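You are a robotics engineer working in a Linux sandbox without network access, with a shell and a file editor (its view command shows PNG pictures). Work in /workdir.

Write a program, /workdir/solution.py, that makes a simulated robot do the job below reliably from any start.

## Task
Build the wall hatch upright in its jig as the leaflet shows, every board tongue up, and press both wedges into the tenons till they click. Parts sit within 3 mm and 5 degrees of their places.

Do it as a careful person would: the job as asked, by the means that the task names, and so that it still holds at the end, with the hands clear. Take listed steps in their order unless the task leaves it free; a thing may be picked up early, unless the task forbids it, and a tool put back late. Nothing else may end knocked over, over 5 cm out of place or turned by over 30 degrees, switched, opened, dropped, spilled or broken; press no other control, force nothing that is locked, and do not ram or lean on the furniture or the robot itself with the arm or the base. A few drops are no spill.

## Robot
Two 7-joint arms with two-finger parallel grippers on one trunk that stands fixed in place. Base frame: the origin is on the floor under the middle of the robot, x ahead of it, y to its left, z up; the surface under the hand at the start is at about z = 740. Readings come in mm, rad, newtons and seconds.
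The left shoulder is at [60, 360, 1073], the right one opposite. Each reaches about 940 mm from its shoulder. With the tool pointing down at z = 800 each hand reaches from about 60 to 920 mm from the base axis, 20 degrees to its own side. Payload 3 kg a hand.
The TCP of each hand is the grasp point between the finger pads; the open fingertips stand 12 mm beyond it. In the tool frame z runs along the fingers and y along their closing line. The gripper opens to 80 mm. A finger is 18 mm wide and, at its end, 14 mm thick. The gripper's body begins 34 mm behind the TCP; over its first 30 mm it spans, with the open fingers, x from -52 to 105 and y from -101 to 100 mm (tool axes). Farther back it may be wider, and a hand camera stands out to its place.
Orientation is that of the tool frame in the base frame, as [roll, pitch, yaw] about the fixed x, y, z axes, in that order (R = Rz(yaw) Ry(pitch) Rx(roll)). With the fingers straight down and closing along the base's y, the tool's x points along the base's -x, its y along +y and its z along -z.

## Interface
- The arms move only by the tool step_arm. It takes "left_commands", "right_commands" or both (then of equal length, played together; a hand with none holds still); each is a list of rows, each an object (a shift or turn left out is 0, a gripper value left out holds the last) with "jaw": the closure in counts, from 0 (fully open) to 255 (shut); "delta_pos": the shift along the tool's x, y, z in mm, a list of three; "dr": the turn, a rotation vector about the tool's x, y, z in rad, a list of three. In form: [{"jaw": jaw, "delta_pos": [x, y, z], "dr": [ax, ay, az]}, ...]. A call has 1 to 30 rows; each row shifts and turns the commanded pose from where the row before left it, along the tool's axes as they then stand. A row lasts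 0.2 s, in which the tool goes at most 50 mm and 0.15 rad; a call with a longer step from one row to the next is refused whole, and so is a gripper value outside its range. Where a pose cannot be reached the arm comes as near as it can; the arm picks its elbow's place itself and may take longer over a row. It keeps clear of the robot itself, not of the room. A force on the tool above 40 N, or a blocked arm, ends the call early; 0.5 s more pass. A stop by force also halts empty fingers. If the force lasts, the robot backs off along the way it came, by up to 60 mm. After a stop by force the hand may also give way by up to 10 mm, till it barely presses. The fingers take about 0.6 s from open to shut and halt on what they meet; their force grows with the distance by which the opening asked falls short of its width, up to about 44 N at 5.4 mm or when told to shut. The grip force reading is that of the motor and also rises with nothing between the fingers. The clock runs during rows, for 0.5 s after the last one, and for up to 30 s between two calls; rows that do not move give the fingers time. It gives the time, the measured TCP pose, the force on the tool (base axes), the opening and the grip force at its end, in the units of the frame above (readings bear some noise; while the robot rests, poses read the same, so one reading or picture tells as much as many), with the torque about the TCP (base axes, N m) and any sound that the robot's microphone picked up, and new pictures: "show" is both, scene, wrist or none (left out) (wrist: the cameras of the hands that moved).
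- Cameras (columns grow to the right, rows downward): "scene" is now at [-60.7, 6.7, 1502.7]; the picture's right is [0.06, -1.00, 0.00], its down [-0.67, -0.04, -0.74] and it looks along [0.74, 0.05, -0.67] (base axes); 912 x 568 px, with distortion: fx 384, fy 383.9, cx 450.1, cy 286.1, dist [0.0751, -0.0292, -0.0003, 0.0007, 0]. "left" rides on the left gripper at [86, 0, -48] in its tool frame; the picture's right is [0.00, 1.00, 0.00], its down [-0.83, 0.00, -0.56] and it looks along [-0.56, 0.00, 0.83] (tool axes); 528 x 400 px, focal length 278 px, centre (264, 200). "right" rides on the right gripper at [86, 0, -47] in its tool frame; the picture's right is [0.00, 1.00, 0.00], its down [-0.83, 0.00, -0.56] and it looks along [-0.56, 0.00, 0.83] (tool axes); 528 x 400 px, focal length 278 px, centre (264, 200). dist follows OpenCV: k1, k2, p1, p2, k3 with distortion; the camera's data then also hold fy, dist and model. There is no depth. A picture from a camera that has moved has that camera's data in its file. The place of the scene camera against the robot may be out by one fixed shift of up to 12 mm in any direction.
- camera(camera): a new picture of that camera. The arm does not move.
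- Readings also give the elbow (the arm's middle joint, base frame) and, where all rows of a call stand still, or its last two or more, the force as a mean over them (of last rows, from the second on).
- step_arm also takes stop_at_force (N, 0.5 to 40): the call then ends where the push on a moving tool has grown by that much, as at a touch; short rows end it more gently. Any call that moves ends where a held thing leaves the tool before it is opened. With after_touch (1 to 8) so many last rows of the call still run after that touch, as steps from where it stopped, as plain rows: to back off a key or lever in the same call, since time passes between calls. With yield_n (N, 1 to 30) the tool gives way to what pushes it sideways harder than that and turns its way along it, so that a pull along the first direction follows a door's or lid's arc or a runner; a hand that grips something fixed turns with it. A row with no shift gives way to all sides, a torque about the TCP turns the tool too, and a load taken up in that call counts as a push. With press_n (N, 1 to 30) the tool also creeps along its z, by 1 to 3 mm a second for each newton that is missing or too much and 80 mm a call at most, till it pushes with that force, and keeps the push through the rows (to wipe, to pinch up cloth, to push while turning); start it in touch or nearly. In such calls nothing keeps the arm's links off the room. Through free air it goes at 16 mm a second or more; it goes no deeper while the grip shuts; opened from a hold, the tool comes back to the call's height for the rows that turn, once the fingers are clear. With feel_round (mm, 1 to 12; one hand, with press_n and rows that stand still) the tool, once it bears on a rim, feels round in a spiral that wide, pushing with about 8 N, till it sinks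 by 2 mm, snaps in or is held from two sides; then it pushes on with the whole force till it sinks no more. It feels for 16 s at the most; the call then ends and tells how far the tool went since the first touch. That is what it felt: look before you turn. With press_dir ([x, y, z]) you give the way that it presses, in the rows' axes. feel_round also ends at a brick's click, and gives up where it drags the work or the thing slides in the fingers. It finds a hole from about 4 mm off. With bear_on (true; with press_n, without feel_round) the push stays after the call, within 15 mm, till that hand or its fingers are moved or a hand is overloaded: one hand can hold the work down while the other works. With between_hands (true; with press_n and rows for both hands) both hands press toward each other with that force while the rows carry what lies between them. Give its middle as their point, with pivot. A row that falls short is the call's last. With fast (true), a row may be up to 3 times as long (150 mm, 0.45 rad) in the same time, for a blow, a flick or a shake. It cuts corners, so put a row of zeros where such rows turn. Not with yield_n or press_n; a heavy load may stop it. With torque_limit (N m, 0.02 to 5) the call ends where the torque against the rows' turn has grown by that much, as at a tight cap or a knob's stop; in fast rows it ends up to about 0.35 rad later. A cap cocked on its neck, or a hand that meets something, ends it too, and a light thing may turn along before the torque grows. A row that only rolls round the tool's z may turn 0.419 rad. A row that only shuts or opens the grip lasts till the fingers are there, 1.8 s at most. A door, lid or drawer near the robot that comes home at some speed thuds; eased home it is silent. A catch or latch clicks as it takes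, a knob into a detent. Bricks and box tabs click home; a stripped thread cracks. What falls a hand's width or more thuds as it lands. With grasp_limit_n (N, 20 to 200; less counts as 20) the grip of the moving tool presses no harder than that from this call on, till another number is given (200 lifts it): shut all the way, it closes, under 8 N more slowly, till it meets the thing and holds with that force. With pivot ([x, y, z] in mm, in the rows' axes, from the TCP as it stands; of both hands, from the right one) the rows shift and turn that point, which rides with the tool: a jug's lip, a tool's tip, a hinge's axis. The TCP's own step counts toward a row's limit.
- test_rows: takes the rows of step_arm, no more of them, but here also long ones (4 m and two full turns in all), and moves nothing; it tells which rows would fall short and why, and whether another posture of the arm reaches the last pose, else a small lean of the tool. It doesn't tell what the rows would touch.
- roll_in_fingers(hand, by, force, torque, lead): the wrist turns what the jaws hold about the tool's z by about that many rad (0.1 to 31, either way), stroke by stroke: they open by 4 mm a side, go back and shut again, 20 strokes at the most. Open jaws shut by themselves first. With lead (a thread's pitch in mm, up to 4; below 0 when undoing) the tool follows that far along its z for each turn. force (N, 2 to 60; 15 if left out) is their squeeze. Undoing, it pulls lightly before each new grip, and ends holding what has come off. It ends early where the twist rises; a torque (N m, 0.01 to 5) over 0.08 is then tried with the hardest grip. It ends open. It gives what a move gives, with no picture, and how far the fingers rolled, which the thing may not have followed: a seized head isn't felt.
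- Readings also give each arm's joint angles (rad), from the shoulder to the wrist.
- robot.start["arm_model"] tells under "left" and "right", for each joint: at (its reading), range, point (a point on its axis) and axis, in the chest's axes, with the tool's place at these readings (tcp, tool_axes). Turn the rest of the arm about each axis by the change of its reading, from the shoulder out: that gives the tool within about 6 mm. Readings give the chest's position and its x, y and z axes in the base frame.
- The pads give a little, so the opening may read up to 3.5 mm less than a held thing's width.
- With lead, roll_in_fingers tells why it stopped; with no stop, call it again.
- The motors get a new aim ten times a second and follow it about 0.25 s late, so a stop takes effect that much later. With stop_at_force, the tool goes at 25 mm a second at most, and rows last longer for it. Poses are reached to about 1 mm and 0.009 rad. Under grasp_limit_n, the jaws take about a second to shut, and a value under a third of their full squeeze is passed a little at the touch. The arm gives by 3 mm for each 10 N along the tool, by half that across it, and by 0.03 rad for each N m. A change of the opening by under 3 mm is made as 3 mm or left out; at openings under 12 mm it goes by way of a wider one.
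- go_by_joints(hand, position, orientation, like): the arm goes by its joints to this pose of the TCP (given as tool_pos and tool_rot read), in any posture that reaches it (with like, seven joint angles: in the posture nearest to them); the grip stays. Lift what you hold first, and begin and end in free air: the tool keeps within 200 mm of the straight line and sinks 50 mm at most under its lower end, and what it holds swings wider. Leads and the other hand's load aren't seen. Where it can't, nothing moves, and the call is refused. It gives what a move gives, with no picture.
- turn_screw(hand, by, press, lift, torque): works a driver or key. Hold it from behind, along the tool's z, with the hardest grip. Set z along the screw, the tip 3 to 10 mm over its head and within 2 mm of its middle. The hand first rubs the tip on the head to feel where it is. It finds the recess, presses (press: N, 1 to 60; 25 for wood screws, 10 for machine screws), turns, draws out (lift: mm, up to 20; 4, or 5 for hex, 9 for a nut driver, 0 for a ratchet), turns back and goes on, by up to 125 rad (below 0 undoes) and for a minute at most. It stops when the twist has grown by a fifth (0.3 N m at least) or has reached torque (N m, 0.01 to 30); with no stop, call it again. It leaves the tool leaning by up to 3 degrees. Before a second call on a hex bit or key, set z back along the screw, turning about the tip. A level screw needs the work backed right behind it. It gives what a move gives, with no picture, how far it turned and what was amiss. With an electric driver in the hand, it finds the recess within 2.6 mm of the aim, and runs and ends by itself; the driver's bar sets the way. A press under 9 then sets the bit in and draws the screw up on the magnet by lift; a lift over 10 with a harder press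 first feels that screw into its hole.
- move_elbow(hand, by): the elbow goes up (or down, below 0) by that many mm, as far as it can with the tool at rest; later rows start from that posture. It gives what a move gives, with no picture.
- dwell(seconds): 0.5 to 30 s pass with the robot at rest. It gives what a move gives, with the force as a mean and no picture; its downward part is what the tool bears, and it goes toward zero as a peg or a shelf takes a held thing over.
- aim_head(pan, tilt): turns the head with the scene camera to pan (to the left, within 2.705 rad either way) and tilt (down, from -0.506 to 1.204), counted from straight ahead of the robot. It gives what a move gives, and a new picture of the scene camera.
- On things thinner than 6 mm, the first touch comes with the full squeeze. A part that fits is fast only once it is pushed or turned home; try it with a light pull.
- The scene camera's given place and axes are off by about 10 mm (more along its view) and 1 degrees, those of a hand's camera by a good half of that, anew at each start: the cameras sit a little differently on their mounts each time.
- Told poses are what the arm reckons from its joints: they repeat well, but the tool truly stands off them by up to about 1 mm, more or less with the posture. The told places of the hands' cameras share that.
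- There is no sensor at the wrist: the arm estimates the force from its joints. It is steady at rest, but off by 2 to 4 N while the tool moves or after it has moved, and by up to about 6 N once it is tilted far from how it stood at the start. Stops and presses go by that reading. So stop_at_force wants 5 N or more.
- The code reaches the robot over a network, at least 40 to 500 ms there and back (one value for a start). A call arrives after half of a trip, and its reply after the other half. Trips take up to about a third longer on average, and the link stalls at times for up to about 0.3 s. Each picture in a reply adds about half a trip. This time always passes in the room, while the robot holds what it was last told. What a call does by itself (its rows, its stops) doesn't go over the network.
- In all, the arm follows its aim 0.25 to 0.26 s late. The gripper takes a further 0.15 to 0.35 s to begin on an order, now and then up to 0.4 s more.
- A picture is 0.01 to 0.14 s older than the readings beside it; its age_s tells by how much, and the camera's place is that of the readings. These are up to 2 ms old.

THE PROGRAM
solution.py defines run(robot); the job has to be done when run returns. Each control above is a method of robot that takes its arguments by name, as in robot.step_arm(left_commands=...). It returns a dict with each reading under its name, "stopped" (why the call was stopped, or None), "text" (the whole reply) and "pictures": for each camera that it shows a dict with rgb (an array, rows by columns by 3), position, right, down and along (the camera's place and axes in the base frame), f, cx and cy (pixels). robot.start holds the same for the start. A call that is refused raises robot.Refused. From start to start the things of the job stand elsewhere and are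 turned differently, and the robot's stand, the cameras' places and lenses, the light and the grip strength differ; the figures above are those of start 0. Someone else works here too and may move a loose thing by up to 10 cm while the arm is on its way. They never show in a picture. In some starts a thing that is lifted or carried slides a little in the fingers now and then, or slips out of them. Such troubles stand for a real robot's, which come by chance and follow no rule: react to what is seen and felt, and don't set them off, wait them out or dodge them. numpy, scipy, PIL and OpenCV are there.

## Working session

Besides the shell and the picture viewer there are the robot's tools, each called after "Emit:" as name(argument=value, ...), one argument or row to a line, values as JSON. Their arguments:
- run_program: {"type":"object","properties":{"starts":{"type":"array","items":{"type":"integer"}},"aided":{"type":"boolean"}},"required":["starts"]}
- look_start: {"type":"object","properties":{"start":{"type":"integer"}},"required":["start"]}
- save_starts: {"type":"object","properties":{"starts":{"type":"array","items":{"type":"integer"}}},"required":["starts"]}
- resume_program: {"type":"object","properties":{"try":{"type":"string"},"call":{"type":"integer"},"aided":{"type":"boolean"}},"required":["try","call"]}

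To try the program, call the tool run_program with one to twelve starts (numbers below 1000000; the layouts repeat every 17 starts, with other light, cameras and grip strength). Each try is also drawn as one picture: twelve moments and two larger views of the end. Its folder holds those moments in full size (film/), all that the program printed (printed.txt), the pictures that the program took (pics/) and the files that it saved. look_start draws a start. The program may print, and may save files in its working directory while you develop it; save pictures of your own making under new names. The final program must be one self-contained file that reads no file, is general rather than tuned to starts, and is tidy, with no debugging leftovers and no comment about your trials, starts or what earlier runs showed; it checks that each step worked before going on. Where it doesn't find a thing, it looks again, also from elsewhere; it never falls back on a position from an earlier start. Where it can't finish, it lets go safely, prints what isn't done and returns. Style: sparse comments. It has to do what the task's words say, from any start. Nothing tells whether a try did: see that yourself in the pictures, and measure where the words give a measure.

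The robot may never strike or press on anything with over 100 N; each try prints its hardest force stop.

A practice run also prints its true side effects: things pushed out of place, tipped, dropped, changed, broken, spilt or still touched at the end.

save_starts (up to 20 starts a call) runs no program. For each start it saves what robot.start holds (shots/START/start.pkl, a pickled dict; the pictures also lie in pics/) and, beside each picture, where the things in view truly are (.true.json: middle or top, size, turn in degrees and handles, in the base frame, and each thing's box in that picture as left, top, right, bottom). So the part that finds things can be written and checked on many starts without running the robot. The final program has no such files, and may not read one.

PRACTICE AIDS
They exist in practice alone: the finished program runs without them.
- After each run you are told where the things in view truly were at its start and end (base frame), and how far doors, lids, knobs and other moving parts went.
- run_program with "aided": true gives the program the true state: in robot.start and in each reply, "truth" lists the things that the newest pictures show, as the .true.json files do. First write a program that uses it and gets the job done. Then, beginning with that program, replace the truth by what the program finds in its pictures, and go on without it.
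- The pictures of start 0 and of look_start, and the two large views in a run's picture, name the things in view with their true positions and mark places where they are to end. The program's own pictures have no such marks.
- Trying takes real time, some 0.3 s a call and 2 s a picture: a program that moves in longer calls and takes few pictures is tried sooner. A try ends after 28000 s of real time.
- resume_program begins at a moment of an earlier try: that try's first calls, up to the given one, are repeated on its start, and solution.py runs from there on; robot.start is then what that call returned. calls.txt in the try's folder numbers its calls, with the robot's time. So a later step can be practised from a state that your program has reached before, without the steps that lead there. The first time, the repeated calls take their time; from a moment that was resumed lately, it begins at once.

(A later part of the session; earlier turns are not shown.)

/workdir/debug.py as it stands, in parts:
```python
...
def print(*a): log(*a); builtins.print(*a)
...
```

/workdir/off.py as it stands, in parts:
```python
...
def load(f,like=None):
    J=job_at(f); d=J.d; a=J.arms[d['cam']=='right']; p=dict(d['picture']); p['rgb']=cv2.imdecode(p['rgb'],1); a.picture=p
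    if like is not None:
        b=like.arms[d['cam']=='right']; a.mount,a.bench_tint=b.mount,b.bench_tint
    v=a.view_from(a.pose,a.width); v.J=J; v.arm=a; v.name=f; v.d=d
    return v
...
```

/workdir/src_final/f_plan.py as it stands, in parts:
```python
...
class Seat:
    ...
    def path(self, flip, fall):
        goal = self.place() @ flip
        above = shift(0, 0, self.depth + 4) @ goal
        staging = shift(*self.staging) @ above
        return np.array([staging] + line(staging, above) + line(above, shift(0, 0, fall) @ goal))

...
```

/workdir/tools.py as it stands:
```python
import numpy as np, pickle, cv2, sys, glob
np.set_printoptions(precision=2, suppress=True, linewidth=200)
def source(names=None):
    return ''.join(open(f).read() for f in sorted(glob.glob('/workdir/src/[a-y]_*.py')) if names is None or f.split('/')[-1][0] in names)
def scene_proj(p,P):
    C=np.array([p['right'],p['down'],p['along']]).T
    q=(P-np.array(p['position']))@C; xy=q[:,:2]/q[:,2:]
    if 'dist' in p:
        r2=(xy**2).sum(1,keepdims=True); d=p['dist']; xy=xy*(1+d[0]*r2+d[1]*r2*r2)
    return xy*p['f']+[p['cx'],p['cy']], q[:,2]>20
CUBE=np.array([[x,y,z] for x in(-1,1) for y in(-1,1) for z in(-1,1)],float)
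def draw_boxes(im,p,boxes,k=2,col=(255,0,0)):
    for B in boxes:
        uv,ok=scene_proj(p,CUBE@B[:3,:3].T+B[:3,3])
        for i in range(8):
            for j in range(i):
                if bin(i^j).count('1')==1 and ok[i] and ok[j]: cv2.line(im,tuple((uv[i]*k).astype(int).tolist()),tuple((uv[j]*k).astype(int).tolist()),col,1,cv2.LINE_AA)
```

Emit:
run_program(
  starts=[118,5001,5002,5003,5004,5005,5006,5007],
)

```text
start 118: the program ran to its end; ended at 1128 s after 598 calls; force stops 0; side effects: none; picture: runs/028_start118/film.png
truly, at the start (base frame, mm): tongued rail middle [814.0, 227.0, 760.0], turned 0.0 degrees; grooved rail middle [773.0, 451.0, 757.0], turned 9.0 degrees; grooved stile middle [805.0, 285.0, 753.0], turned -88.0 degrees; grooved stile middle [797.0, 353.0, 753.0], turned -91.0 degrees; pale hatch board middle [645.0, -305.0, 769.0], turned -90.0 degrees; pale hatch board middle [695.0, -305.0, 769.0], turned -90.0 degrees; pale hatch board middle [795.0, -305.0, 769.0], turned -90.0 degrees; pale hatch board middle [845.0, -305.0, 769.0], turned -90.0 degrees; slotted hatch board middle [745.0, -305.0, 769.0], turned -90.0 degrees; pale hatch board middle [895.0, -305.0, 769.0], turned -90.0 degrees; tenon wedge middle [660.0, 25.0, 765.0], turned -90.0 degrees; tenon wedge middle [660.0, -25.0, 765.0], turned -90.0 degrees
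truly, at the end (base frame, mm): tongued rail middle [785.0, 0.0, 772.0], turned -90.0 degrees; grooved rail middle [785.0, 0.0, 1020.0], turned -90.0 degrees; grooved stile middle [785.0, -112.0, 896.0], turned 90.0 degrees; grooved stile middle [785.0, 112.0, 896.0], turned -90.0 degrees; pale hatch board middle [785.0, 0.0, 843.0], turned 90.0 degrees; pale hatch board middle [785.0, 0.0, 807.0], turned 90.0 degrees; pale hatch board middle [786.0, 0.0, 879.0], turned 90.0 degrees; pale hatch board middle [785.0, 0.0, 915.0], turned -90.0 degrees; slotted hatch board middle [785.0, 0.0, 951.0], turned 90.0 degrees; pale hatch board middle [785.0, 0.0, 987.0], turned -90.0 degrees; tenon wedge middle [785.0, 116.0, 1036.0], turned -91.0 degrees; tenon wedge middle [786.0, -116.0, 1036.0], turned -90.0 degrees
The hatch is built and both wedges have clicked.

start 5001: the program ran to its end; ended at 1023 s after 550 calls; force stops 0; side effects: none; picture: runs/028_start5001/film.png
truly, at the start (base frame, mm): tongued rail middle [733.0, 212.0, 760.0], turned -4.0 degrees; grooved rail middle [752.0, 451.0, 757.0], turned -10.0 degrees; grooved stile middle [771.0, 276.0, 753.0], turned -90.0 degrees; grooved stile middle [766.0, 364.0, 753.0], turned -92.0 degrees; pale hatch board middle [645.0, -305.0, 769.0], turned -90.0 degrees; pale hatch board middle [695.0, -305.0, 769.0], turned -90.0 degrees; pale hatch board middle [795.0, -305.0, 769.0], turned -90.0 degrees; pale hatch board middle [845.0, -305.0, 769.0], turned -90.0 degrees; slotted hatch board middle [745.0, -305.0, 769.0], turned -90.0 degrees; pale hatch board middle [895.0, -305.0, 769.0], turned -90.0 degrees; tenon wedge middle [660.0, 25.0, 765.0], turned -90.0 degrees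; tenon wedge middle [660.0, -25.0, 765.0], turned -90.0 degrees
truly, at the end (base frame, mm): tongued rail middle [785.0, 0.0, 772.0], turned -90.0 degrees; grooved rail middle [786.0, 0.0, 1020.0], turned -90.0 degrees; grooved stile middle [786.0, -112.0, 897.0], turned 90.0 degrees; grooved stile middle [786.0, 111.0, 897.0], turned -90.0 degrees; pale hatch board middle [786.0, -1.0, 843.0], turned 90.0 degrees; pale hatch board middle [785.0, -1.0, 807.0], turned 90.0 degrees; pale hatch board middle [786.0, -1.0, 879.0], turned 90.0 degrees; pale hatch board middle [786.0, 0.0, 915.0], turned -90.0 degrees; slotted hatch board middle [786.0, 0.0, 951.0], turned 90.0 degrees; pale hatch board middle [786.0, 0.0, 987.0], turned -90.0 degrees; tenon wedge middle [786.0, 116.0, 1036.0], turned -90.0 degrees; tenon wedge middle [786.0, -117.0, 1036.0], turned -90.0 degrees
The hatch is built and both wedges have clicked.

start 5002: the program ran to its end; ended at 1054 s after 559 calls; force stops 0; side effects: none; picture: runs/028_start5002/film.png
truly, at the start (base frame, mm): tongued rail middle [738.0, 192.0, 760.0], turned 14.0 degrees; grooved rail middle [758.0, 421.0, 757.0], turned 9.0 degrees; grooved stile middle [748.0, 279.0, 753.0], turned -87.0 degrees; grooved stile middle [778.0, 351.0, 753.0], turned -90.0 degrees; pale hatch board middle [645.0, -305.0, 769.0], turned -90.0 degrees; pale hatch board middle [695.0, -305.0, 769.0], turned -90.0 degrees; pale hatch board middle [795.0, -305.0, 769.0], turned -90.0 degrees; pale hatch board middle [845.0, -305.0, 769.0], turned -90.0 degrees; slotted hatch board middle [745.0, -305.0, 769.0], turned -90.0 degrees; pale hatch board middle [895.0, -305.0, 769.0], turned -90.0 degrees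; tenon wedge middle [660.0, 25.0, 765.0], turned -90.0 degrees; tenon wedge middle [660.0, -25.0, 765.0], turned -90.0 degrees
truly, at the end (base frame, mm): tongued rail middle [785.0, -1.0, 772.0], turned -90.0 degrees; grooved rail middle [785.0, -1.0, 1020.0], turned -90.0 degrees; grooved stile middle [785.0, 111.0, 896.0], turned -90.0 degrees; grooved stile middle [785.0, -113.0, 896.0], turned 90.0 degrees; pale hatch board middle [786.0, 0.0, 843.0], turned 90.0 degrees; pale hatch board middle [785.0, -1.0, 807.0], turned 90.0 degrees; pale hatch board middle [785.0, -1.0, 879.0], turned 90.0 degrees; pale hatch board middle [785.0, 0.0, 915.0], turned -90.0 degrees; slotted hatch board middle [785.0, -1.0, 951.0], turned 90.0 degrees; pale hatch board middle [786.0, -1.0, 987.0], turned -90.0 degrees; tenon wedge middle [785.0, 115.0, 1036.0], turned -90.0 degrees; tenon wedge middle [785.0, -117.0, 1036.0], turned -90.0 degrees
The hatch is built and both wedges have clicked.

start 5003: the program ran to its end; ended at 1048 s after 561 calls; force stops 0; side effects: none; picture: runs/028_start5003/film.png
truly, at the start (base frame, mm): tongued rail middle [794.0, 198.0, 760.0], turned 2.0 degrees; grooved rail middle [735.0, 427.0, 757.0], turned 13.0 degrees; grooved stile middle [780.0, 264.0, 753.0], turned -92.0 degrees; grooved stile middle [781.0, 324.0, 753.0], turned -91.0 degrees; pale hatch board middle [645.0, -305.0, 769.0], turned -90.0 degrees; pale hatch board middle [695.0, -305.0, 769.0], turned -90.0 degrees; pale hatch board middle [795.0, -305.0, 769.0], turned -90.0 degrees; pale hatch board middle [845.0, -305.0, 769.0], turned -90.0 degrees; slotted hatch board middle [745.0, -305.0, 769.0], turned -90.0 degrees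; pale hatch board middle [895.0, -305.0, 769.0], turned -90.0 degrees; tenon wedge middle [660.0, 25.0, 765.0], turned -90.0 degrees; tenon wedge middle [660.0, -25.0, 765.0], turned -90.0 degrees
truly, at the end (base frame, mm): tongued rail middle [785.0, 0.0, 772.0], turned -90.0 degrees; grooved rail middle [785.0, -1.0, 1020.0], turned -90.0 degrees; grooved stile middle [785.0, -112.0, 896.0], turned 90.0 degrees; grooved stile middle [786.0, 112.0, 896.0], turned -90.0 degrees; pale hatch board middle [785.0, -1.0, 843.0], turned 90.0 degrees; pale hatch board middle [785.0, -1.0, 807.0], turned 90.0 degrees; pale hatch board middle [785.0, -1.0, 879.0], turned 90.0 degrees; pale hatch board middle [785.0, -1.0, 915.0], turned -90.0 degrees; slotted hatch board middle [785.0, -1.0, 951.0], turned 90.0 degrees; pale hatch board middle [785.0, 0.0, 987.0], turned -90.0 degrees; tenon wedge middle [786.0, 116.0, 1036.0], turned -91.0 degrees; tenon wedge middle [785.0, -116.0, 1036.0], turned -90.0 degrees
The hatch is built and both wedges have clicked.

start 5004: the program ran to its end; ended at 2394 s after 1211 calls; force stops 0; side effects: none; picture: runs/028_start5004/film.png
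truly, at the start (base frame, mm): tongued rail middle [787.0, 224.0, 760.0], turned -1.0 degrees; grooved rail middle [788.0, 427.0, 757.0], turned 8.0 degrees; grooved stile middle [778.0, 281.0, 753.0], turned -92.0 degrees; grooved stile middle [791.0, 354.0, 753.0], turned -87.0 degrees; pale hatch board middle [645.0, -305.0, 769.0], turned -90.0 degrees; pale hatch board middle [695.0, -305.0, 769.0], turned -90.0 degrees; pale hatch board middle [795.0, -305.0, 769.0], turned -90.0 degrees; pale hatch board middle [845.0, -305.0, 769.0], turned -90.0 degrees; slotted hatch board middle [745.0, -305.0, 769.0], turned -90.0 degrees; pale hatch board middle [895.0, -305.0, 769.0], turned -90.0 degrees; tenon wedge middle [660.0, 25.0, 765.0], turned -90.0 degrees; tenon wedge middle [660.0, -25.0, 765.0], turned -90.0 degrees
truly, at the end (base frame, mm): tongued rail middle [785.0, -1.0, 772.0], turned -90.0 degrees; grooved rail middle [788.0, 427.0, 757.0], turned 8.0 degrees; grooved stile middle [785.0, 111.0, 896.0], turned -90.0 degrees; grooved stile middle [785.0, -113.0, 896.0], turned 90.0 degrees; pale hatch board middle [785.0, 0.0, 843.0], turned 90.0 degrees; pale hatch board middle [785.0, -1.0, 807.0], turned 90.0 degrees; pale hatch board middle [785.0, 0.0, 879.0], turned 90.0 degrees; pale hatch board middle [785.0, -1.0, 915.0], turned -90.0 degrees; slotted hatch board middle [745.0, -305.0, 769.0], turned -90.0 degrees; pale hatch board middle [785.0, 0.0, 951.0], turned -90.0 degrees; tenon wedge middle [660.0, 25.0, 765.0], turned -90.0 degrees; tenon wedge middle [660.0, -25.0, 765.0], turned -90.0 degrees
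Stopped, can not find the pale board. Not done: board 4, board 5, board 6, top rail, left wedge, right wedge.

start 5005: the program ran to its end; ended at 1026 s after 538 calls; force stops 0; side effects: none; picture: runs/028_start5005/film.png
truly, at the start (base frame, mm): tongued rail middle [742.0, 194.0, 760.0], turned 1.0 degrees; grooved rail middle [736.0, 415.0, 757.0], turned 8.0 degrees; grooved stile middle [822.0, 261.0, 753.0], turned -95.0 degrees; grooved stile middle [761.0, 345.0, 753.0], turned -89.0 degrees; pale hatch board middle [645.0, -305.0, 769.0], turned -90.0 degrees; pale hatch board middle [695.0, -305.0, 769.0], turned -90.0 degrees; pale hatch board middle [795.0, -305.0, 769.0], turned -90.0 degrees; pale hatch board middle [845.0, -305.0, 769.0], turned -90.0 degrees; slotted hatch board middle [745.0, -305.0, 769.0], turned -90.0 degrees; pale hatch board middle [895.0, -305.0, 769.0], turned -90.0 degrees; tenon wedge middle [660.0, 25.0, 765.0], turned -90.0 degrees; tenon wedge middle [660.0, -25.0, 765.0], turned -90.0 degrees
truly, at the end (base frame, mm): tongued rail middle [785.0, 0.0, 772.0], turned -90.0 degrees; grooved rail middle [786.0, 1.0, 1020.0], turned -90.0 degrees; grooved stile middle [786.0, -111.0, 896.0], turned 90.0 degrees; grooved stile middle [785.0, 112.0, 896.0], turned -90.0 degrees; pale hatch board middle [786.0, 1.0, 843.0], turned 90.0 degrees; pale hatch board middle [785.0, 0.0, 807.0], turned 90.0 degrees; pale hatch board middle [786.0, 0.0, 879.0], turned 90.0 degrees; pale hatch board middle [786.0, 0.0, 915.0], turned -90.0 degrees; slotted hatch board middle [786.0, 0.0, 951.0], turned 90.0 degrees; pale hatch board middle [786.0, 1.0, 987.0], turned -90.0 degrees; tenon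 wedge middle [785.0, 116.0, 1036.0], turned -90.0 degrees; tenon wedge middle [786.0, -115.0, 1036.0], turned -90.0 degrees
The hatch is built and both wedges have clicked.

start 5006: the program ran to its end; ended at 1288 s after 594 calls; force stops 0; side effects: none; picture: runs/028_start5006/film.png
truly, at the start (base frame, mm): tongued rail middle [787.0, 197.0, 760.0], turned 1.0 degrees; grooved rail middle [809.0, 436.0, 757.0], turned 7.0 degrees; grooved stile middle [791.0, 263.0, 753.0], turned -84.0 degrees; grooved stile middle [778.0, 352.0, 753.0], turned -85.0 degrees; pale hatch board middle [645.0, -305.0, 769.0], turned -90.0 degrees; pale hatch board middle [695.0, -305.0, 769.0], turned -90.0 degrees; pale hatch board middle [795.0, -305.0, 769.0], turned -90.0 degrees; pale hatch board middle [845.0, -305.0, 769.0], turned -90.0 degrees; slotted hatch board middle [745.0, -305.0, 769.0], turned -90.0 degrees; pale hatch board middle [895.0, -305.0, 769.0], turned -90.0 degrees; tenon wedge middle [660.0, 25.0, 765.0], turned -90.0 degrees; tenon wedge middle [660.0, -25.0, 765.0], turned -90.0 degrees
truly, at the end (base frame, mm): tongued rail middle [785.0, 0.0, 772.0], turned -90.0 degrees; grooved rail middle [785.0, 0.0, 1020.0], turned -90.0 degrees; grooved stile middle [785.0, -112.0, 896.0], turned 90.0 degrees; grooved stile middle [785.0, 112.0, 896.0], turned -90.0 degrees; pale hatch board middle [785.0, -1.0, 843.0], turned 90.0 degrees; pale hatch board middle [785.0, 0.0, 807.0], turned 90.0 degrees; pale hatch board middle [785.0, 0.0, 879.0], turned 90.0 degrees; pale hatch board middle [785.0, -1.0, 915.0], turned -90.0 degrees; slotted hatch board middle [785.0, -1.0, 951.0], turned -90.0 degrees; pale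 hatch board middle [785.0, 0.0, 987.0], turned -90.0 degrees; tenon wedge middle [785.0, 116.0, 1036.0], turned -90.0 degrees; tenon wedge middle [785.0, -116.0, 1036.0], turned -90.0 degrees
The hatch is built and both wedges have clicked.

start 5007: the program ran to its end; ended at 1079 s after 575 calls; force stops 0; side effects: none; picture: runs/028_start5007/film.png
truly, at the start (base frame, mm): tongued rail middle [788.0, 226.0, 760.0], turned -1.0 degrees; grooved rail middle [778.0, 432.0, 757.0], turned 11.0 degrees; grooved stile middle [787.0, 281.0, 753.0], turned -92.0 degrees; grooved stile middle [757.0, 337.0, 753.0], turned -89.0 degrees; pale hatch board middle [645.0, -305.0, 769.0], turned -90.0 degrees; pale hatch board middle [695.0, -305.0, 769.0], turned -90.0 degrees; pale hatch board middle [795.0, -305.0, 769.0], turned -90.0 degrees; pale hatch board middle [845.0, -305.0, 769.0], turned -90.0 degrees; slotted hatch board middle [745.0, -305.0, 769.0], turned -90.0 degrees; pale hatch board middle [895.0, -305.0, 769.0], turned -90.0 degrees; tenon wedge middle [660.0, 25.0, 765.0], turned -90.0 degrees; tenon wedge middle [660.0, -25.0, 765.0], turned -90.0 degrees
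truly, at the end (base frame, mm): tongued rail middle [785.0, 0.0, 772.0], turned -90.0 degrees; grooved rail middle [785.0, 0.0, 1020.0], turned -90.0 degrees; grooved stile middle [785.0, 111.0, 896.0], turned -90.0 degrees; grooved stile middle [785.0, -112.0, 896.0], turned 90.0 degrees; pale hatch board middle [785.0, -1.0, 843.0], turned 90.0 degrees; pale hatch board middle [785.0, -1.0, 807.0], turned 90.0 degrees; pale hatch board middle [785.0, -1.0, 879.0], turned 90.0 degrees; pale hatch board middle [786.0, 0.0, 915.0], turned -90.0 degrees; slotted hatch board middle [786.0, 0.0, 951.0], turned 90.0 degrees; pale hatch board middle [785.0, 0.0, 987.0], turned -90.0 degrees; tenon wedge middle [785.0, 115.0, 1036.0], turned -90.0 degrees; tenon wedge middle [785.0, -116.0, 1036.0], turned -89.0 degrees
The hatch is built and both wedges have clicked.
```

```bash
cd /workdir; ls runs/028_start5004 runs/028_start5004/film; ls runs/028_start5004/pics | wc -l; ls runs/028_start5004/pics | head -8; head -5 runs/028_start5004/calls.txt | cut -c1-300; grep -nE "left the tool|thud" runs/028_*/calls.txt | cut -c1-260
```

```text
runs/028_start5004:
calls.txt
film
film.png
pics
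printed.txt
solution.py

runs/028_start5004/film:
00_0s.png
01_51s.png
02_130s.png
03_230s.png
04_357s.png
05_554s.png
06_806s.png
07_1002s.png
08_1233s.png
09_1608s.png
10_1980s.png
11_2394s.png
702
000_left.json
000_left.png
000_right.json
000_right.png
000_scene.json
000_scene.png
003_scene.json
003_scene.png
1 1.5 s go_by_joints
2 2.9 s go_by_joints
3 4.0 s aim_head
4 6.8 s go_by_joints
5 8.6 s go_by_joints
```

View /workdir/runs/028_start5004/film.png

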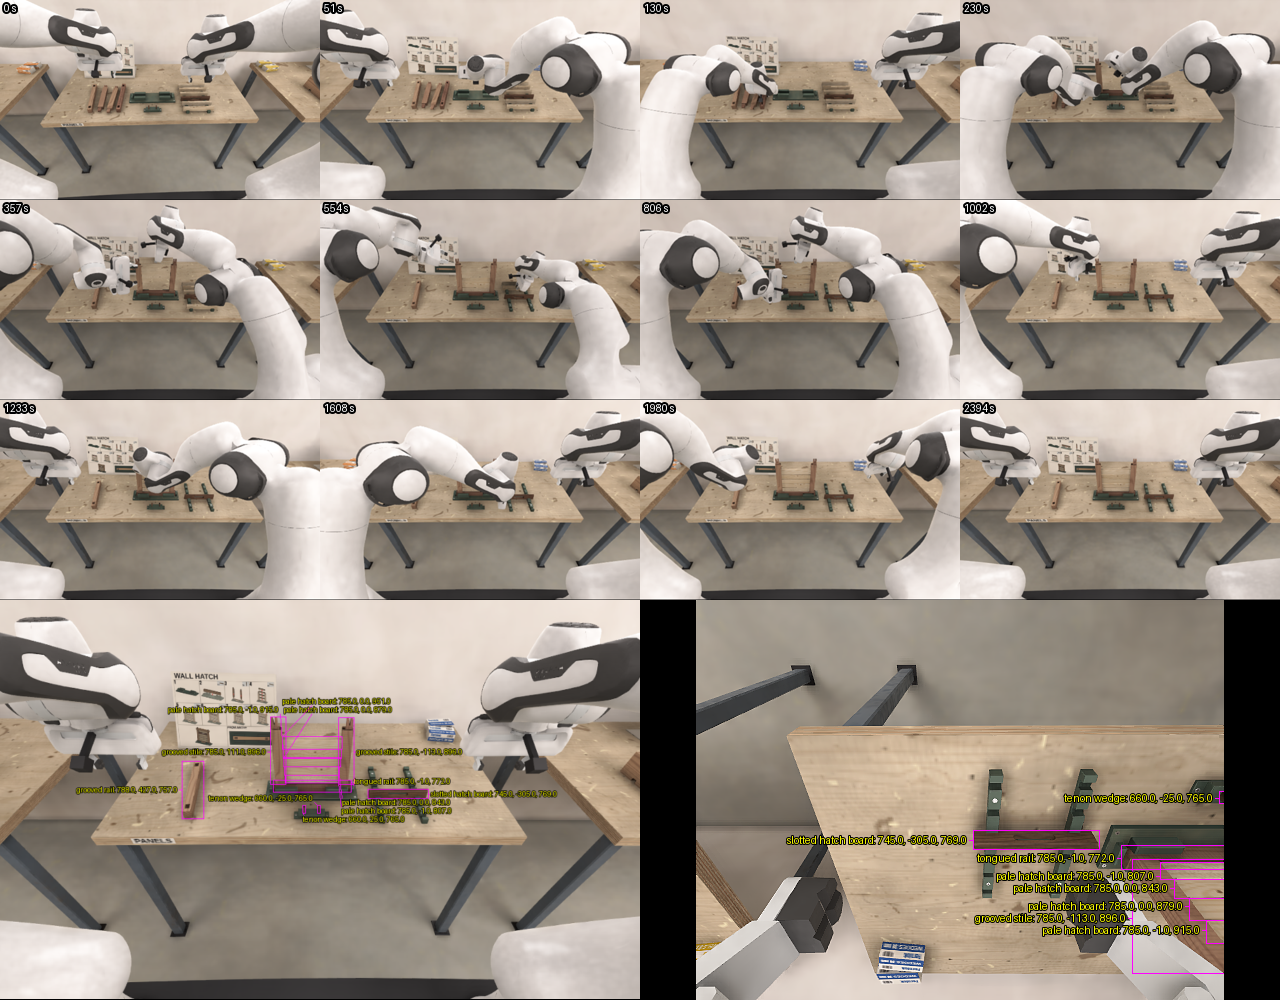

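```bash
cd /workdir && cat runs/028_start5004/pics/003_scene.json | head -30 | tr -d '\n '; echo; python - <<'E'
L=[l.split() for l in open('runs/028_start5004/calls.txt')]
import glob,json,os
P={int(os.path.basename(f).split('_')[0]):f for f in glob.glob('runs/028_start5004/pics/*.json')}
s=''
for w in L[170:560]:
    n=int(w[0]); c=w[3]
    if c=='camera':
        j=json.load(open(P[n])) if n in P else None
        s+=f' [{n}{P[n].split("_")[-1][0]} t{float(w[1]):.0f} {[round(x) for x in j["position"]]}]\n' if j else f' [{n}?]\n'
    else: s+={'go_by_joints':'g','step_arm':'s','dwell':'D'}.get(c,c)+(' '.join(w[4:]))
print(s)
E
```

```text
{"position":[-61.3,-0.1,1501.4],"right":[-0.0009,-1.0,0.0],"down":[-0.6821,0.0006,-0.7313],"along":[0.7313,-0.0007,-0.6821],"f":441.6,"cx":450.1,"cy":286.1,"fy":441.5,"dist":[0.0751,-0.0292,-0.0003,0.0007,0],"model":"radial","age_s":0.035}
gg [173?]
ggs [177?]
ssss [182?]
gg [185r t337 [784, -204, 1113]]
gggg [190l t347 [606, -86, 863]]
g [192?]
g [194?]
sss [198?]
 [199?]
sssggg [206?]
gggg [211?]
gggs [216l t398 [425, -77, 923]]
ssss [221?]
gggg [226l t416 [531, 114, 1047]]
ggg [230?]
ggggg [236?]
gggg [241?]
sss [245l t450 [728, 163, 1130]]
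 [246?]
sssg [251r t463 [644, -371, 899]]
ggg [255?]
ggggs [261l t480 [456, -32, 889]]
ssss [266r t487 [744, 68, 1104]]
gg [269?]
gggg [274?]
g [276?]
gggg [281?]
sss [285?]
 [286?]
sssgg [292?]
ggg [296?]
ggs [300?]
sssss [306?]
ggggg [312?]
ggg [316?]
gggggg [323?]
gggg [328?]
sss [332l t606 [625, 50, 880]]
 [333?]
sss [337?]
ggg [341?]
 [342?]
gg [345?]
gggggg [352?]
g [354?]
gg [357r t658 [744, 62, 1110]]
ggs [361?]
gggggg [368?]
gggg [373?]
gg [376?]
ggg [380?]
gggg [385l t714 [698, 140, 1136]]
gggg [390?]
g [392?]
g [394?]
ggggs [400?]
sssss [406?]
gg [409?]
ggggg [415?]
ggg [419?]
ggg [423?]
sss [427?]
 [428?]
sssgg [434?]
g [436r t810 [706, 38, 948]]
 [437?]
ggg [441?]
ggggg [447?]
gggg [452r t847 [775, -238, 902]]
ggg [456?]
ggs [460?]
gggg [465?]
gggg [470l t879 [667, 208, 1077]]
gggg [475l t902 [667, 208, 1077]]
gg [478?]
gggg [483?]
gggggg [490?]
g [492?]
ggg [496?]
ggggg [502?]
gg [505l t963 [529, -24, 950]]
gg [508?]
g [510?]
gggg [515?]
g [517?]
g [519r t993 [754, -98, 1060]]
gg [522?]
gg [525l t1003 [744, -14, 960]]
ggg [529?]
gg [532?]
g [534?]
ggs [538?]
ggggg [544?]
g [546r t1042 [724, -19, 957]]
ggggg [552?]
ggs [556l t1061 [686, -77, 1087]]
gggg
```

```bash
cd /workdir && python - <<'E'
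import glob,json,os,cv2,numpy as np
F=sorted(glob.glob('runs/028_start5004/pics/*.png'),key=lambda f:int(os.path.basename(f).split('_')[0]))
C=[(int(l.split()[0]),float(l.split()[1])) for l in open('runs/028_start5004/calls.txt') if l.split()[3]=='camera']
F=[f for f in F if 'scene' not in f and not os.path.basename(f).startswith('000')]
print(len(F),len(C),[os.path.basename(f) for f in F[:6]],C[:6])
import pickle; pickle.dump(list(zip(C,F)),open('v/map5004.pkl','wb'))
for (n,t),f in zip(C,F):
    if 230<n<480: print(n,t,os.path.basename(f),np.round(json.load(open(f[:-3]+'json'))['position']))
E
```

```text
347 347 ['006_left.png', '011_left.png', '015_left.png', '017_left.png', '022_left.png', '026_left.png'] [(6, 8.6), (10, 16.8), (13, 21.3), (15, 23.3), (19, 29.5), (22, 34.5)]
236 435.1 272_left.png [ 594.  122. 1043.]
241 444.2 278_left.png [ 413.    8. 1078.]
245 449.7 282_right.png [ 785.   67. 1087.]
246 449.8 283_left.png [ 413.    8. 1078.]
251 462.7 288_left.png [659. -26. 942.]
255 468.8 293_left.png [ 747.  185. 1024.]
261 479.9 299_right.png [ 796. -371.  899.]
266 486.9 304_right.png [ 796. -372.  899.]
269 491.4 307_left.png [ 444. -302.  913.]
274 500.6 313_right.png [ 744.   67. 1104.]
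276 503.9 315_left.png [ 537.  -19. 1044.]
281 513.2 320_left.png [ 599.  115. 1044.]
285 518.7 324_right.png [ 785.   67. 1088.]
286 518.8 325_left.png [ 599.  115. 1044.]
292 533.9 332_left.png [625.  50. 880.]
296 542.1 336_left.png [ 755.  183. 1160.]
300 548.3 340_right.png [ 848. -244.  906.]
306 557.7 347_right.png [ 786. -244.  905.]
312 568.2 353_left.png [ 447. -330.  940.]
316 574.7 357_right.png [ 744.   62. 1110.]
323 589.0 365_left.png [ 621.   90. 1052.]
328 599.8 370_left.png [ 527.  -45. 1046.]
332 605.6 374_right.png [ 784.   61. 1094.]
333 605.7 375_left.png [ 527.  -45. 1046.]
337 614.7 379_left.png [ 527.  -45. 1046.]
341 623.2 384_left.png [ 699.  140. 1136.]
342 624.4 385_left.png [ 698.  140. 1136.]
345 630.6 388_left.png [717. 308. 971.]
352 648.8 395_left.png [ 732.   68. 1063.]
354 652.3 398_left.png [ 745.  -80. 1062.]
357 658.1 401_left.png [539. -37. 959.]
361 664.5 405_right.png [ 739. -236.  972.]
368 679.0 412_right.png [595. 147. 972.]
373 687.9 418_right.png [ 791. -170. 1029.]
376 700.7 421_left.png [746.  -2. 961.]
380 705.9 425_left.png [625.  17. 892.]
385 713.6 430_left.png [719. -35. 951.]
390 727.2 436_right.png [706.  38. 948.]
392 728.3 438_right.png [730.  19. 959.]
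394 730.2 440_right.png [740.  10. 962.]
400 748.7 446_right.png [ 878. -238.  902.]
406 757.9 452_right.png [ 775. -238.  902.]
409 761.7 455_left.png [ 583. -106.  915.]
415 771.5 462_right.png [ 745.   67. 1109.]
419 779.1 466_left.png [ 586.  -86. 1053.]
423 787.5 470_left.png [ 667.  208. 1077.]
427 793.2 474_right.png [ 784.   67. 1092.]
428 793.3 475_left.png [ 667.  208. 1077.]
434 806.4 482_left.png [596.  47. 949.]
436 810.3 484_left.png [ 655.  181. 1117.]
437 811.7 485_left.png [ 655.  181. 1117.]
441 819.7 489_left.png [ 684.  230. 1133.]
447 837.1 495_left.png [7.28e+02 1.00e+00 1.07e+03]
452 846.6 500_left.png [774. 239. 970.]
456 855.3 505_left.png [529. -24. 950.]
460 861.8 509_right.png [ 798. -238.  976.]
465 870.0 514_right.png [ 653. -133. 1019.]
470 879.3 519_right.png [ 754.  -98. 1060.]
475 902.1 525_left.png [744. -14. 960.]
478 907.0 528_left.png [608.  14. 871.]
```

```bash
cd /workdir && python - <<'E'
import cv2,numpy as np,pickle
M=pickle.load(open('v/map5004.pkl','rb'))
want=[332,333,337,341,342,345,427,428,434,436,437,441]
T=[]
for (n,t),f in M:
    if n in want:
        im=cv2.imread(f); cv2.putText(im,f'{n} {f.split("_")[-1][:-4]}',(5,18),0,.6,(0,0,255),2); T.append(im)
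cv2.imwrite('v/f5004.png',np.vstack([np.hstack(T[i:i+3]) for i in range(0,12,3)]))
E
```

```text
(no output)
```

View /workdir/v/f5004.png

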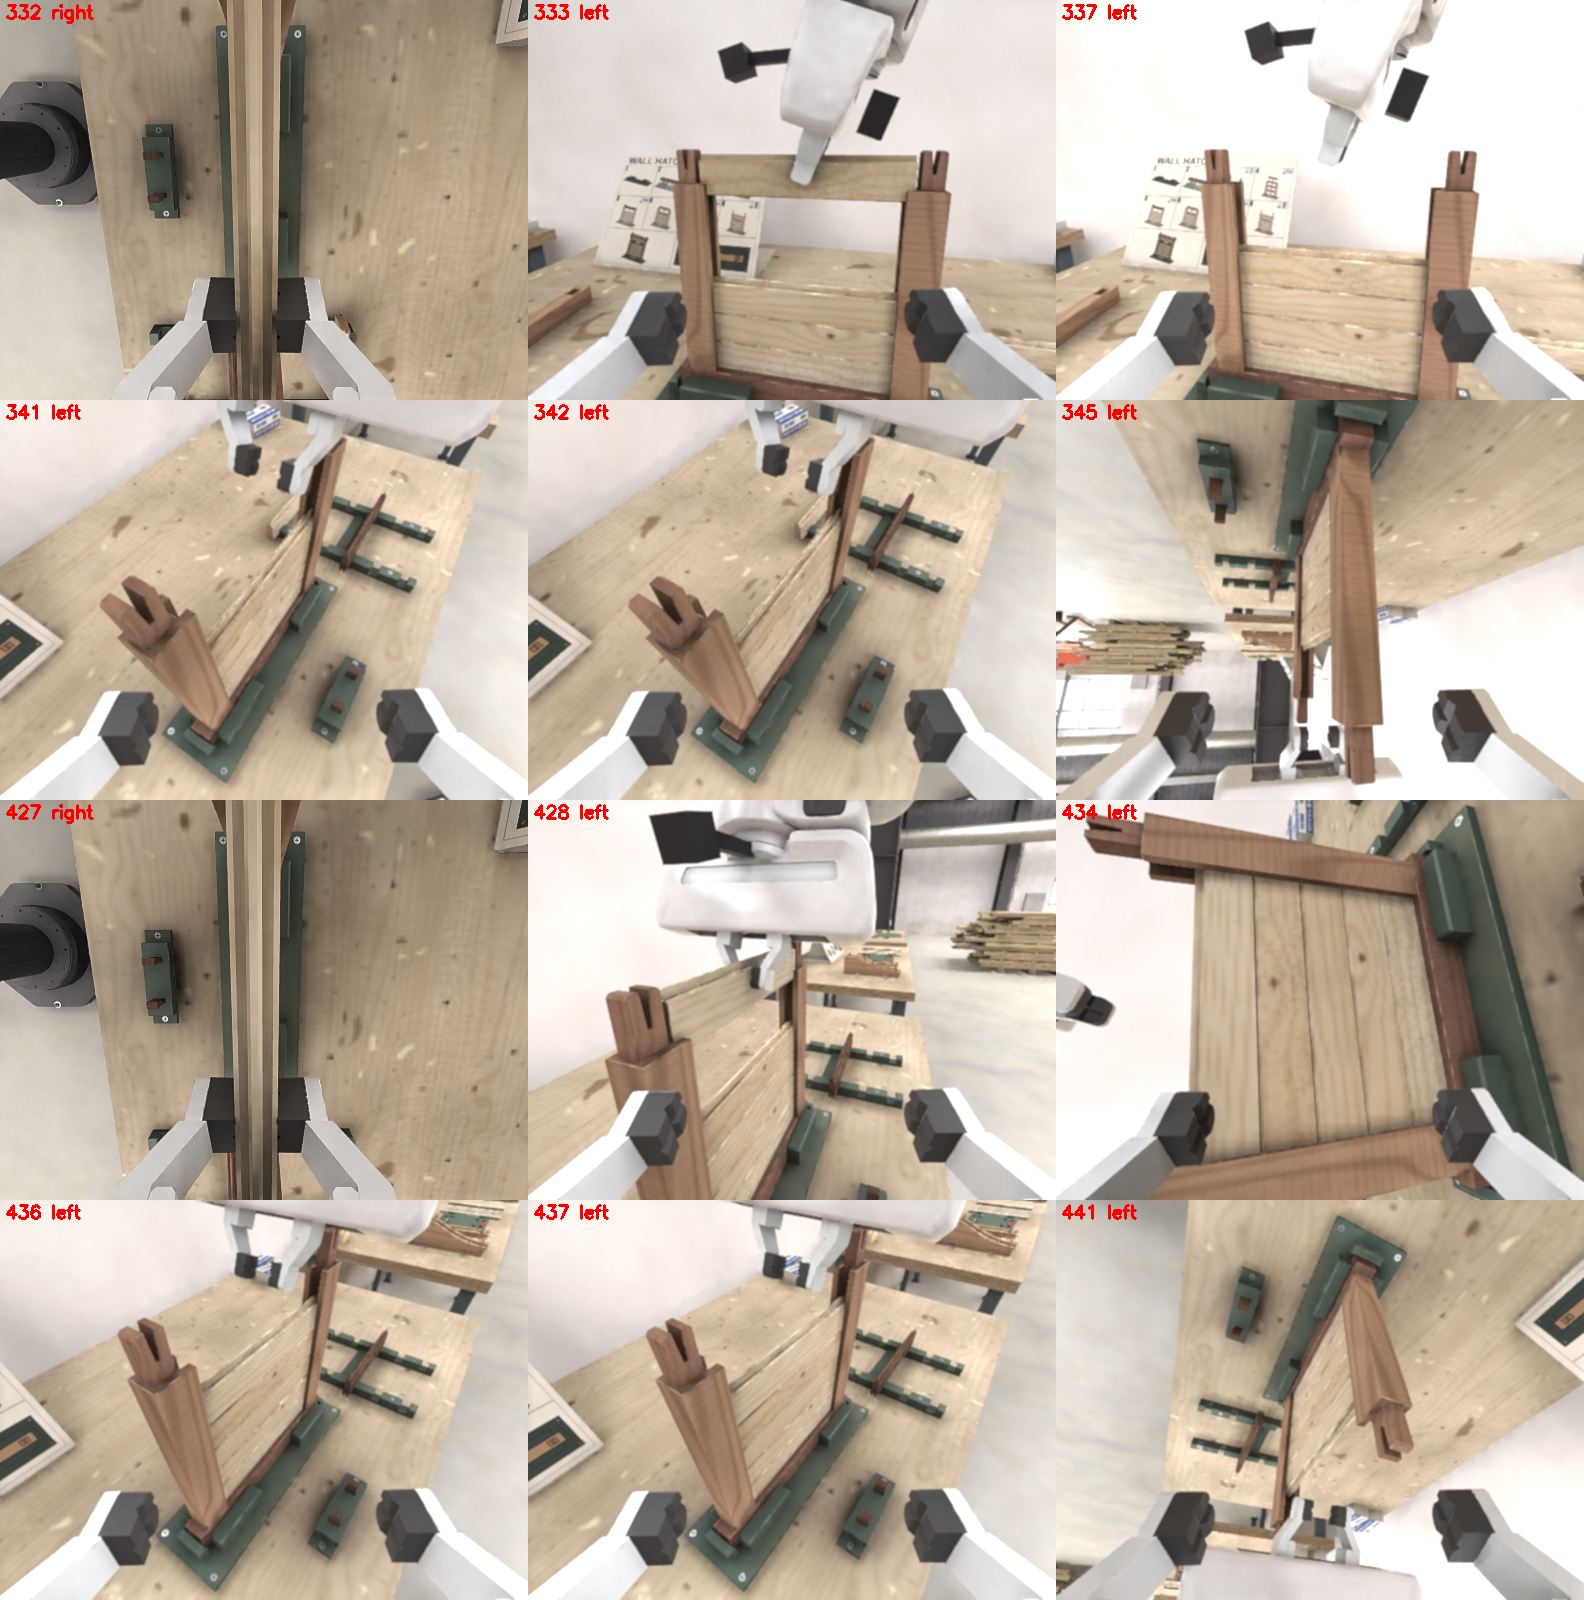

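```bash
cd /workdir && cat off.py; cat runs/028_start5004/pics/379_left.json | tr -d '\n '; echo; cat runs/028_start5004/pics/000_left.json | tr -d '\n '; echo; python - <<'E'
import re,glob,numpy as np
# evidence of the confirmations in the logged unaided runs
rows={}
for f in sorted(glob.glob('runs/02[67]*/log.txt')):
    on=False
    for l in open(f):
        if l.startswith('>'): on='locate_seated' in l
        if l.startswith('PLACED') or l.startswith('!!'): on=False
        m=re.match(r'\s*(\d+) views (.*?)\[(.*?)\] E\((.*)\)',l)
        if on and m: rows.setdefault((m[2],round(float(m[3].split()[2])/36)),[]).append([float(x) for x in m[4].split()]+[int(m[1])])
np.set_printoptions(precision=2,suppress=True)
for k,v in sorted(rows.items()): v=np.array(v); print(k,len(v),'min',np.nanmin(v,0),'med',np.nanmedian(v,0),'maxviews',v[:,-1].max())
E
```

```text
from tools import *
import time, json, os
exec(source())
BYNAME={k.name:k for k in [JIG,HOLDER,RACK,*PARTS]}
class R:
    class Refused(Exception): pass
def six(T): return np.r_[T[:3,3],np.degrees(rotation_vector(T[:3,:3]))].round(2)
def job_at(f):
    r=R(); r.start=pickle.load(open('shots/0/start.pkl','rb'))
    J=Job(r); d=pickle.load(open(f,'rb')); J.d=d
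    J.things=[Thing(BYNAME[n],p) for n,p in d['things']]; J.jig=J.things[0]
    J.searching=False; J.sides=(-480,480); J.last_seen=J.jig.middle
    for k in ('front','table','unexplored','sides'):
        if k in d: setattr(J,k,d[k])
    J.placed.update({n:J.things[i] for n,i in d.get('placed',{}).items()})
    for a in J.arms:
        s=d['arms'][a.name]; a.q,a.pose,a.aim,a.width,a.mount,a.bench_tint=s['q'],s['pose'],s['pose'],s['width'],s['mount'],s['tint']
        if s['load'] is not None: a.hold(J.things[s['load']],inv(J.things[s['load']].pose)@a.pose)
    return J
def load(f,like=None):
    J=job_at(f); d=J.d; a=J.arms[d['cam']=='right']; p=dict(d['picture']); p['rgb']=cv2.imdecode(p['rgb'],1); a.picture=p
    if like is not None:
        b=like.arms[d['cam']=='right']; a.mount,a.bench_tint=b.mount,b.bench_tint
    v=a.view_from(a.pose,a.width); v.J=J; v.arm=a; v.name=f; v.d=d
    return v
def draw(v,things,k=2,others=None):
    im=cv2.resize(np.ascontiguousarray(v.rgb[...,::-1]),None,fx=k,fy=k,interpolation=cv2.INTER_CUBIC)
    for t in things:
        px=v.outline(t,things if others is None else others,12/k).pixels
        for p in px: cv2.circle(im,tuple((((p+.5)*k-.5)*16).round().astype(int).tolist()),10,(0,255,255) if t.kind.colour==GREEN else (255,0,0),-1,cv2.LINE_AA,4)
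    cv2.putText(im,v.name.split('/')[-1][:-4],(4,14),0,.45,(0,0,255),1,cv2.LINE_AA)
    return im
def grid(ims,cols,out='v/a.png'):
    ims=list(ims)
    while len(ims)%cols: ims.append(ims[0]*0)
    cv2.imwrite(out,np.vstack([np.hstack(ims[i:i+cols]) for i in range(0,len(ims),cols)]))
def pk(run,n): return glob.glob(f'runs/{run:03d}_*/{n:03d}_*.pkl' if isinstance(run,int) else f'runs/{run}/{n:03d}_*.pkl')[0]
{"position":[527.1,-45.1,1046.3],"right":[0.1983,-0.9801,0.0073],"down":[-0.1972,-0.0472,-0.9792],"along":[0.9601,0.1927,-0.2026],"f":277.9,"cx":264.0,"cy":200.0,"age_s":0.023}
{"position":[505.1,239.4,1116.1],"right":[0.0022,1.0,0.0002],"down":[0.8259,-0.002,0.5637],"along":[0.5637,-0.0011,-0.8259],"f":277.9,"cx":264.0,"cy":200.0,"age_s":0.042}
('grooved rail', 28) 16 min [163.     0.55   0.6    0.97   1.  ] med [239.5    0.61   0.68   1.     1.  ] maxviews 1.0
('pale board', 22) 16 min [257.     0.58    nan   0.94   1.  ] med [468.     0.68    nan   1.     2.  ] maxviews 2.0
('pale board', 23) 16 min [204.     0.44    nan   0.74   1.  ] med [535.5    0.58    nan   0.99   2.  ] maxviews 2.0
('pale board', 24) 16 min [223.     0.43    nan   0.87   2.  ] med [523.     0.55    nan   1.     2.  ] maxviews 2.0
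('pale board', 25) 16 min [238.     0.39    nan   0.94   1.  ] med [471.     0.53    nan   0.99   2.  ] maxviews 2.0
('pale board', 27) 16 min [137.     0.4    0.38   0.97   1.  ] med [263.5    0.55   0.38   1.     1.  ] maxviews 2.0
('slotted board', 26) 16 min [230.     0.38   0.34   0.93   1.  ] med [313.5    0.5    0.54   0.99   1.  ] maxviews 1.0
('stile', 25) 32 min [99.    0.58  0.43  0.96  1.  ] med [228.     0.76   0.68   1.     1.  ] maxviews 2.0
('tongued rail', 21) 16 min [207.     0.61   0.45   0.95   1.  ] med [347.5    0.69   0.63   0.99   2.  ] maxviews 2.0
('wedge', 29) 46 min [17.    0.66  0.56  0.75  1.  ] med [35.5   0.77  0.79  1.    1.5 ] maxviews 2.0<stdin>:12: RuntimeWarning: All-NaN slice encountered
```

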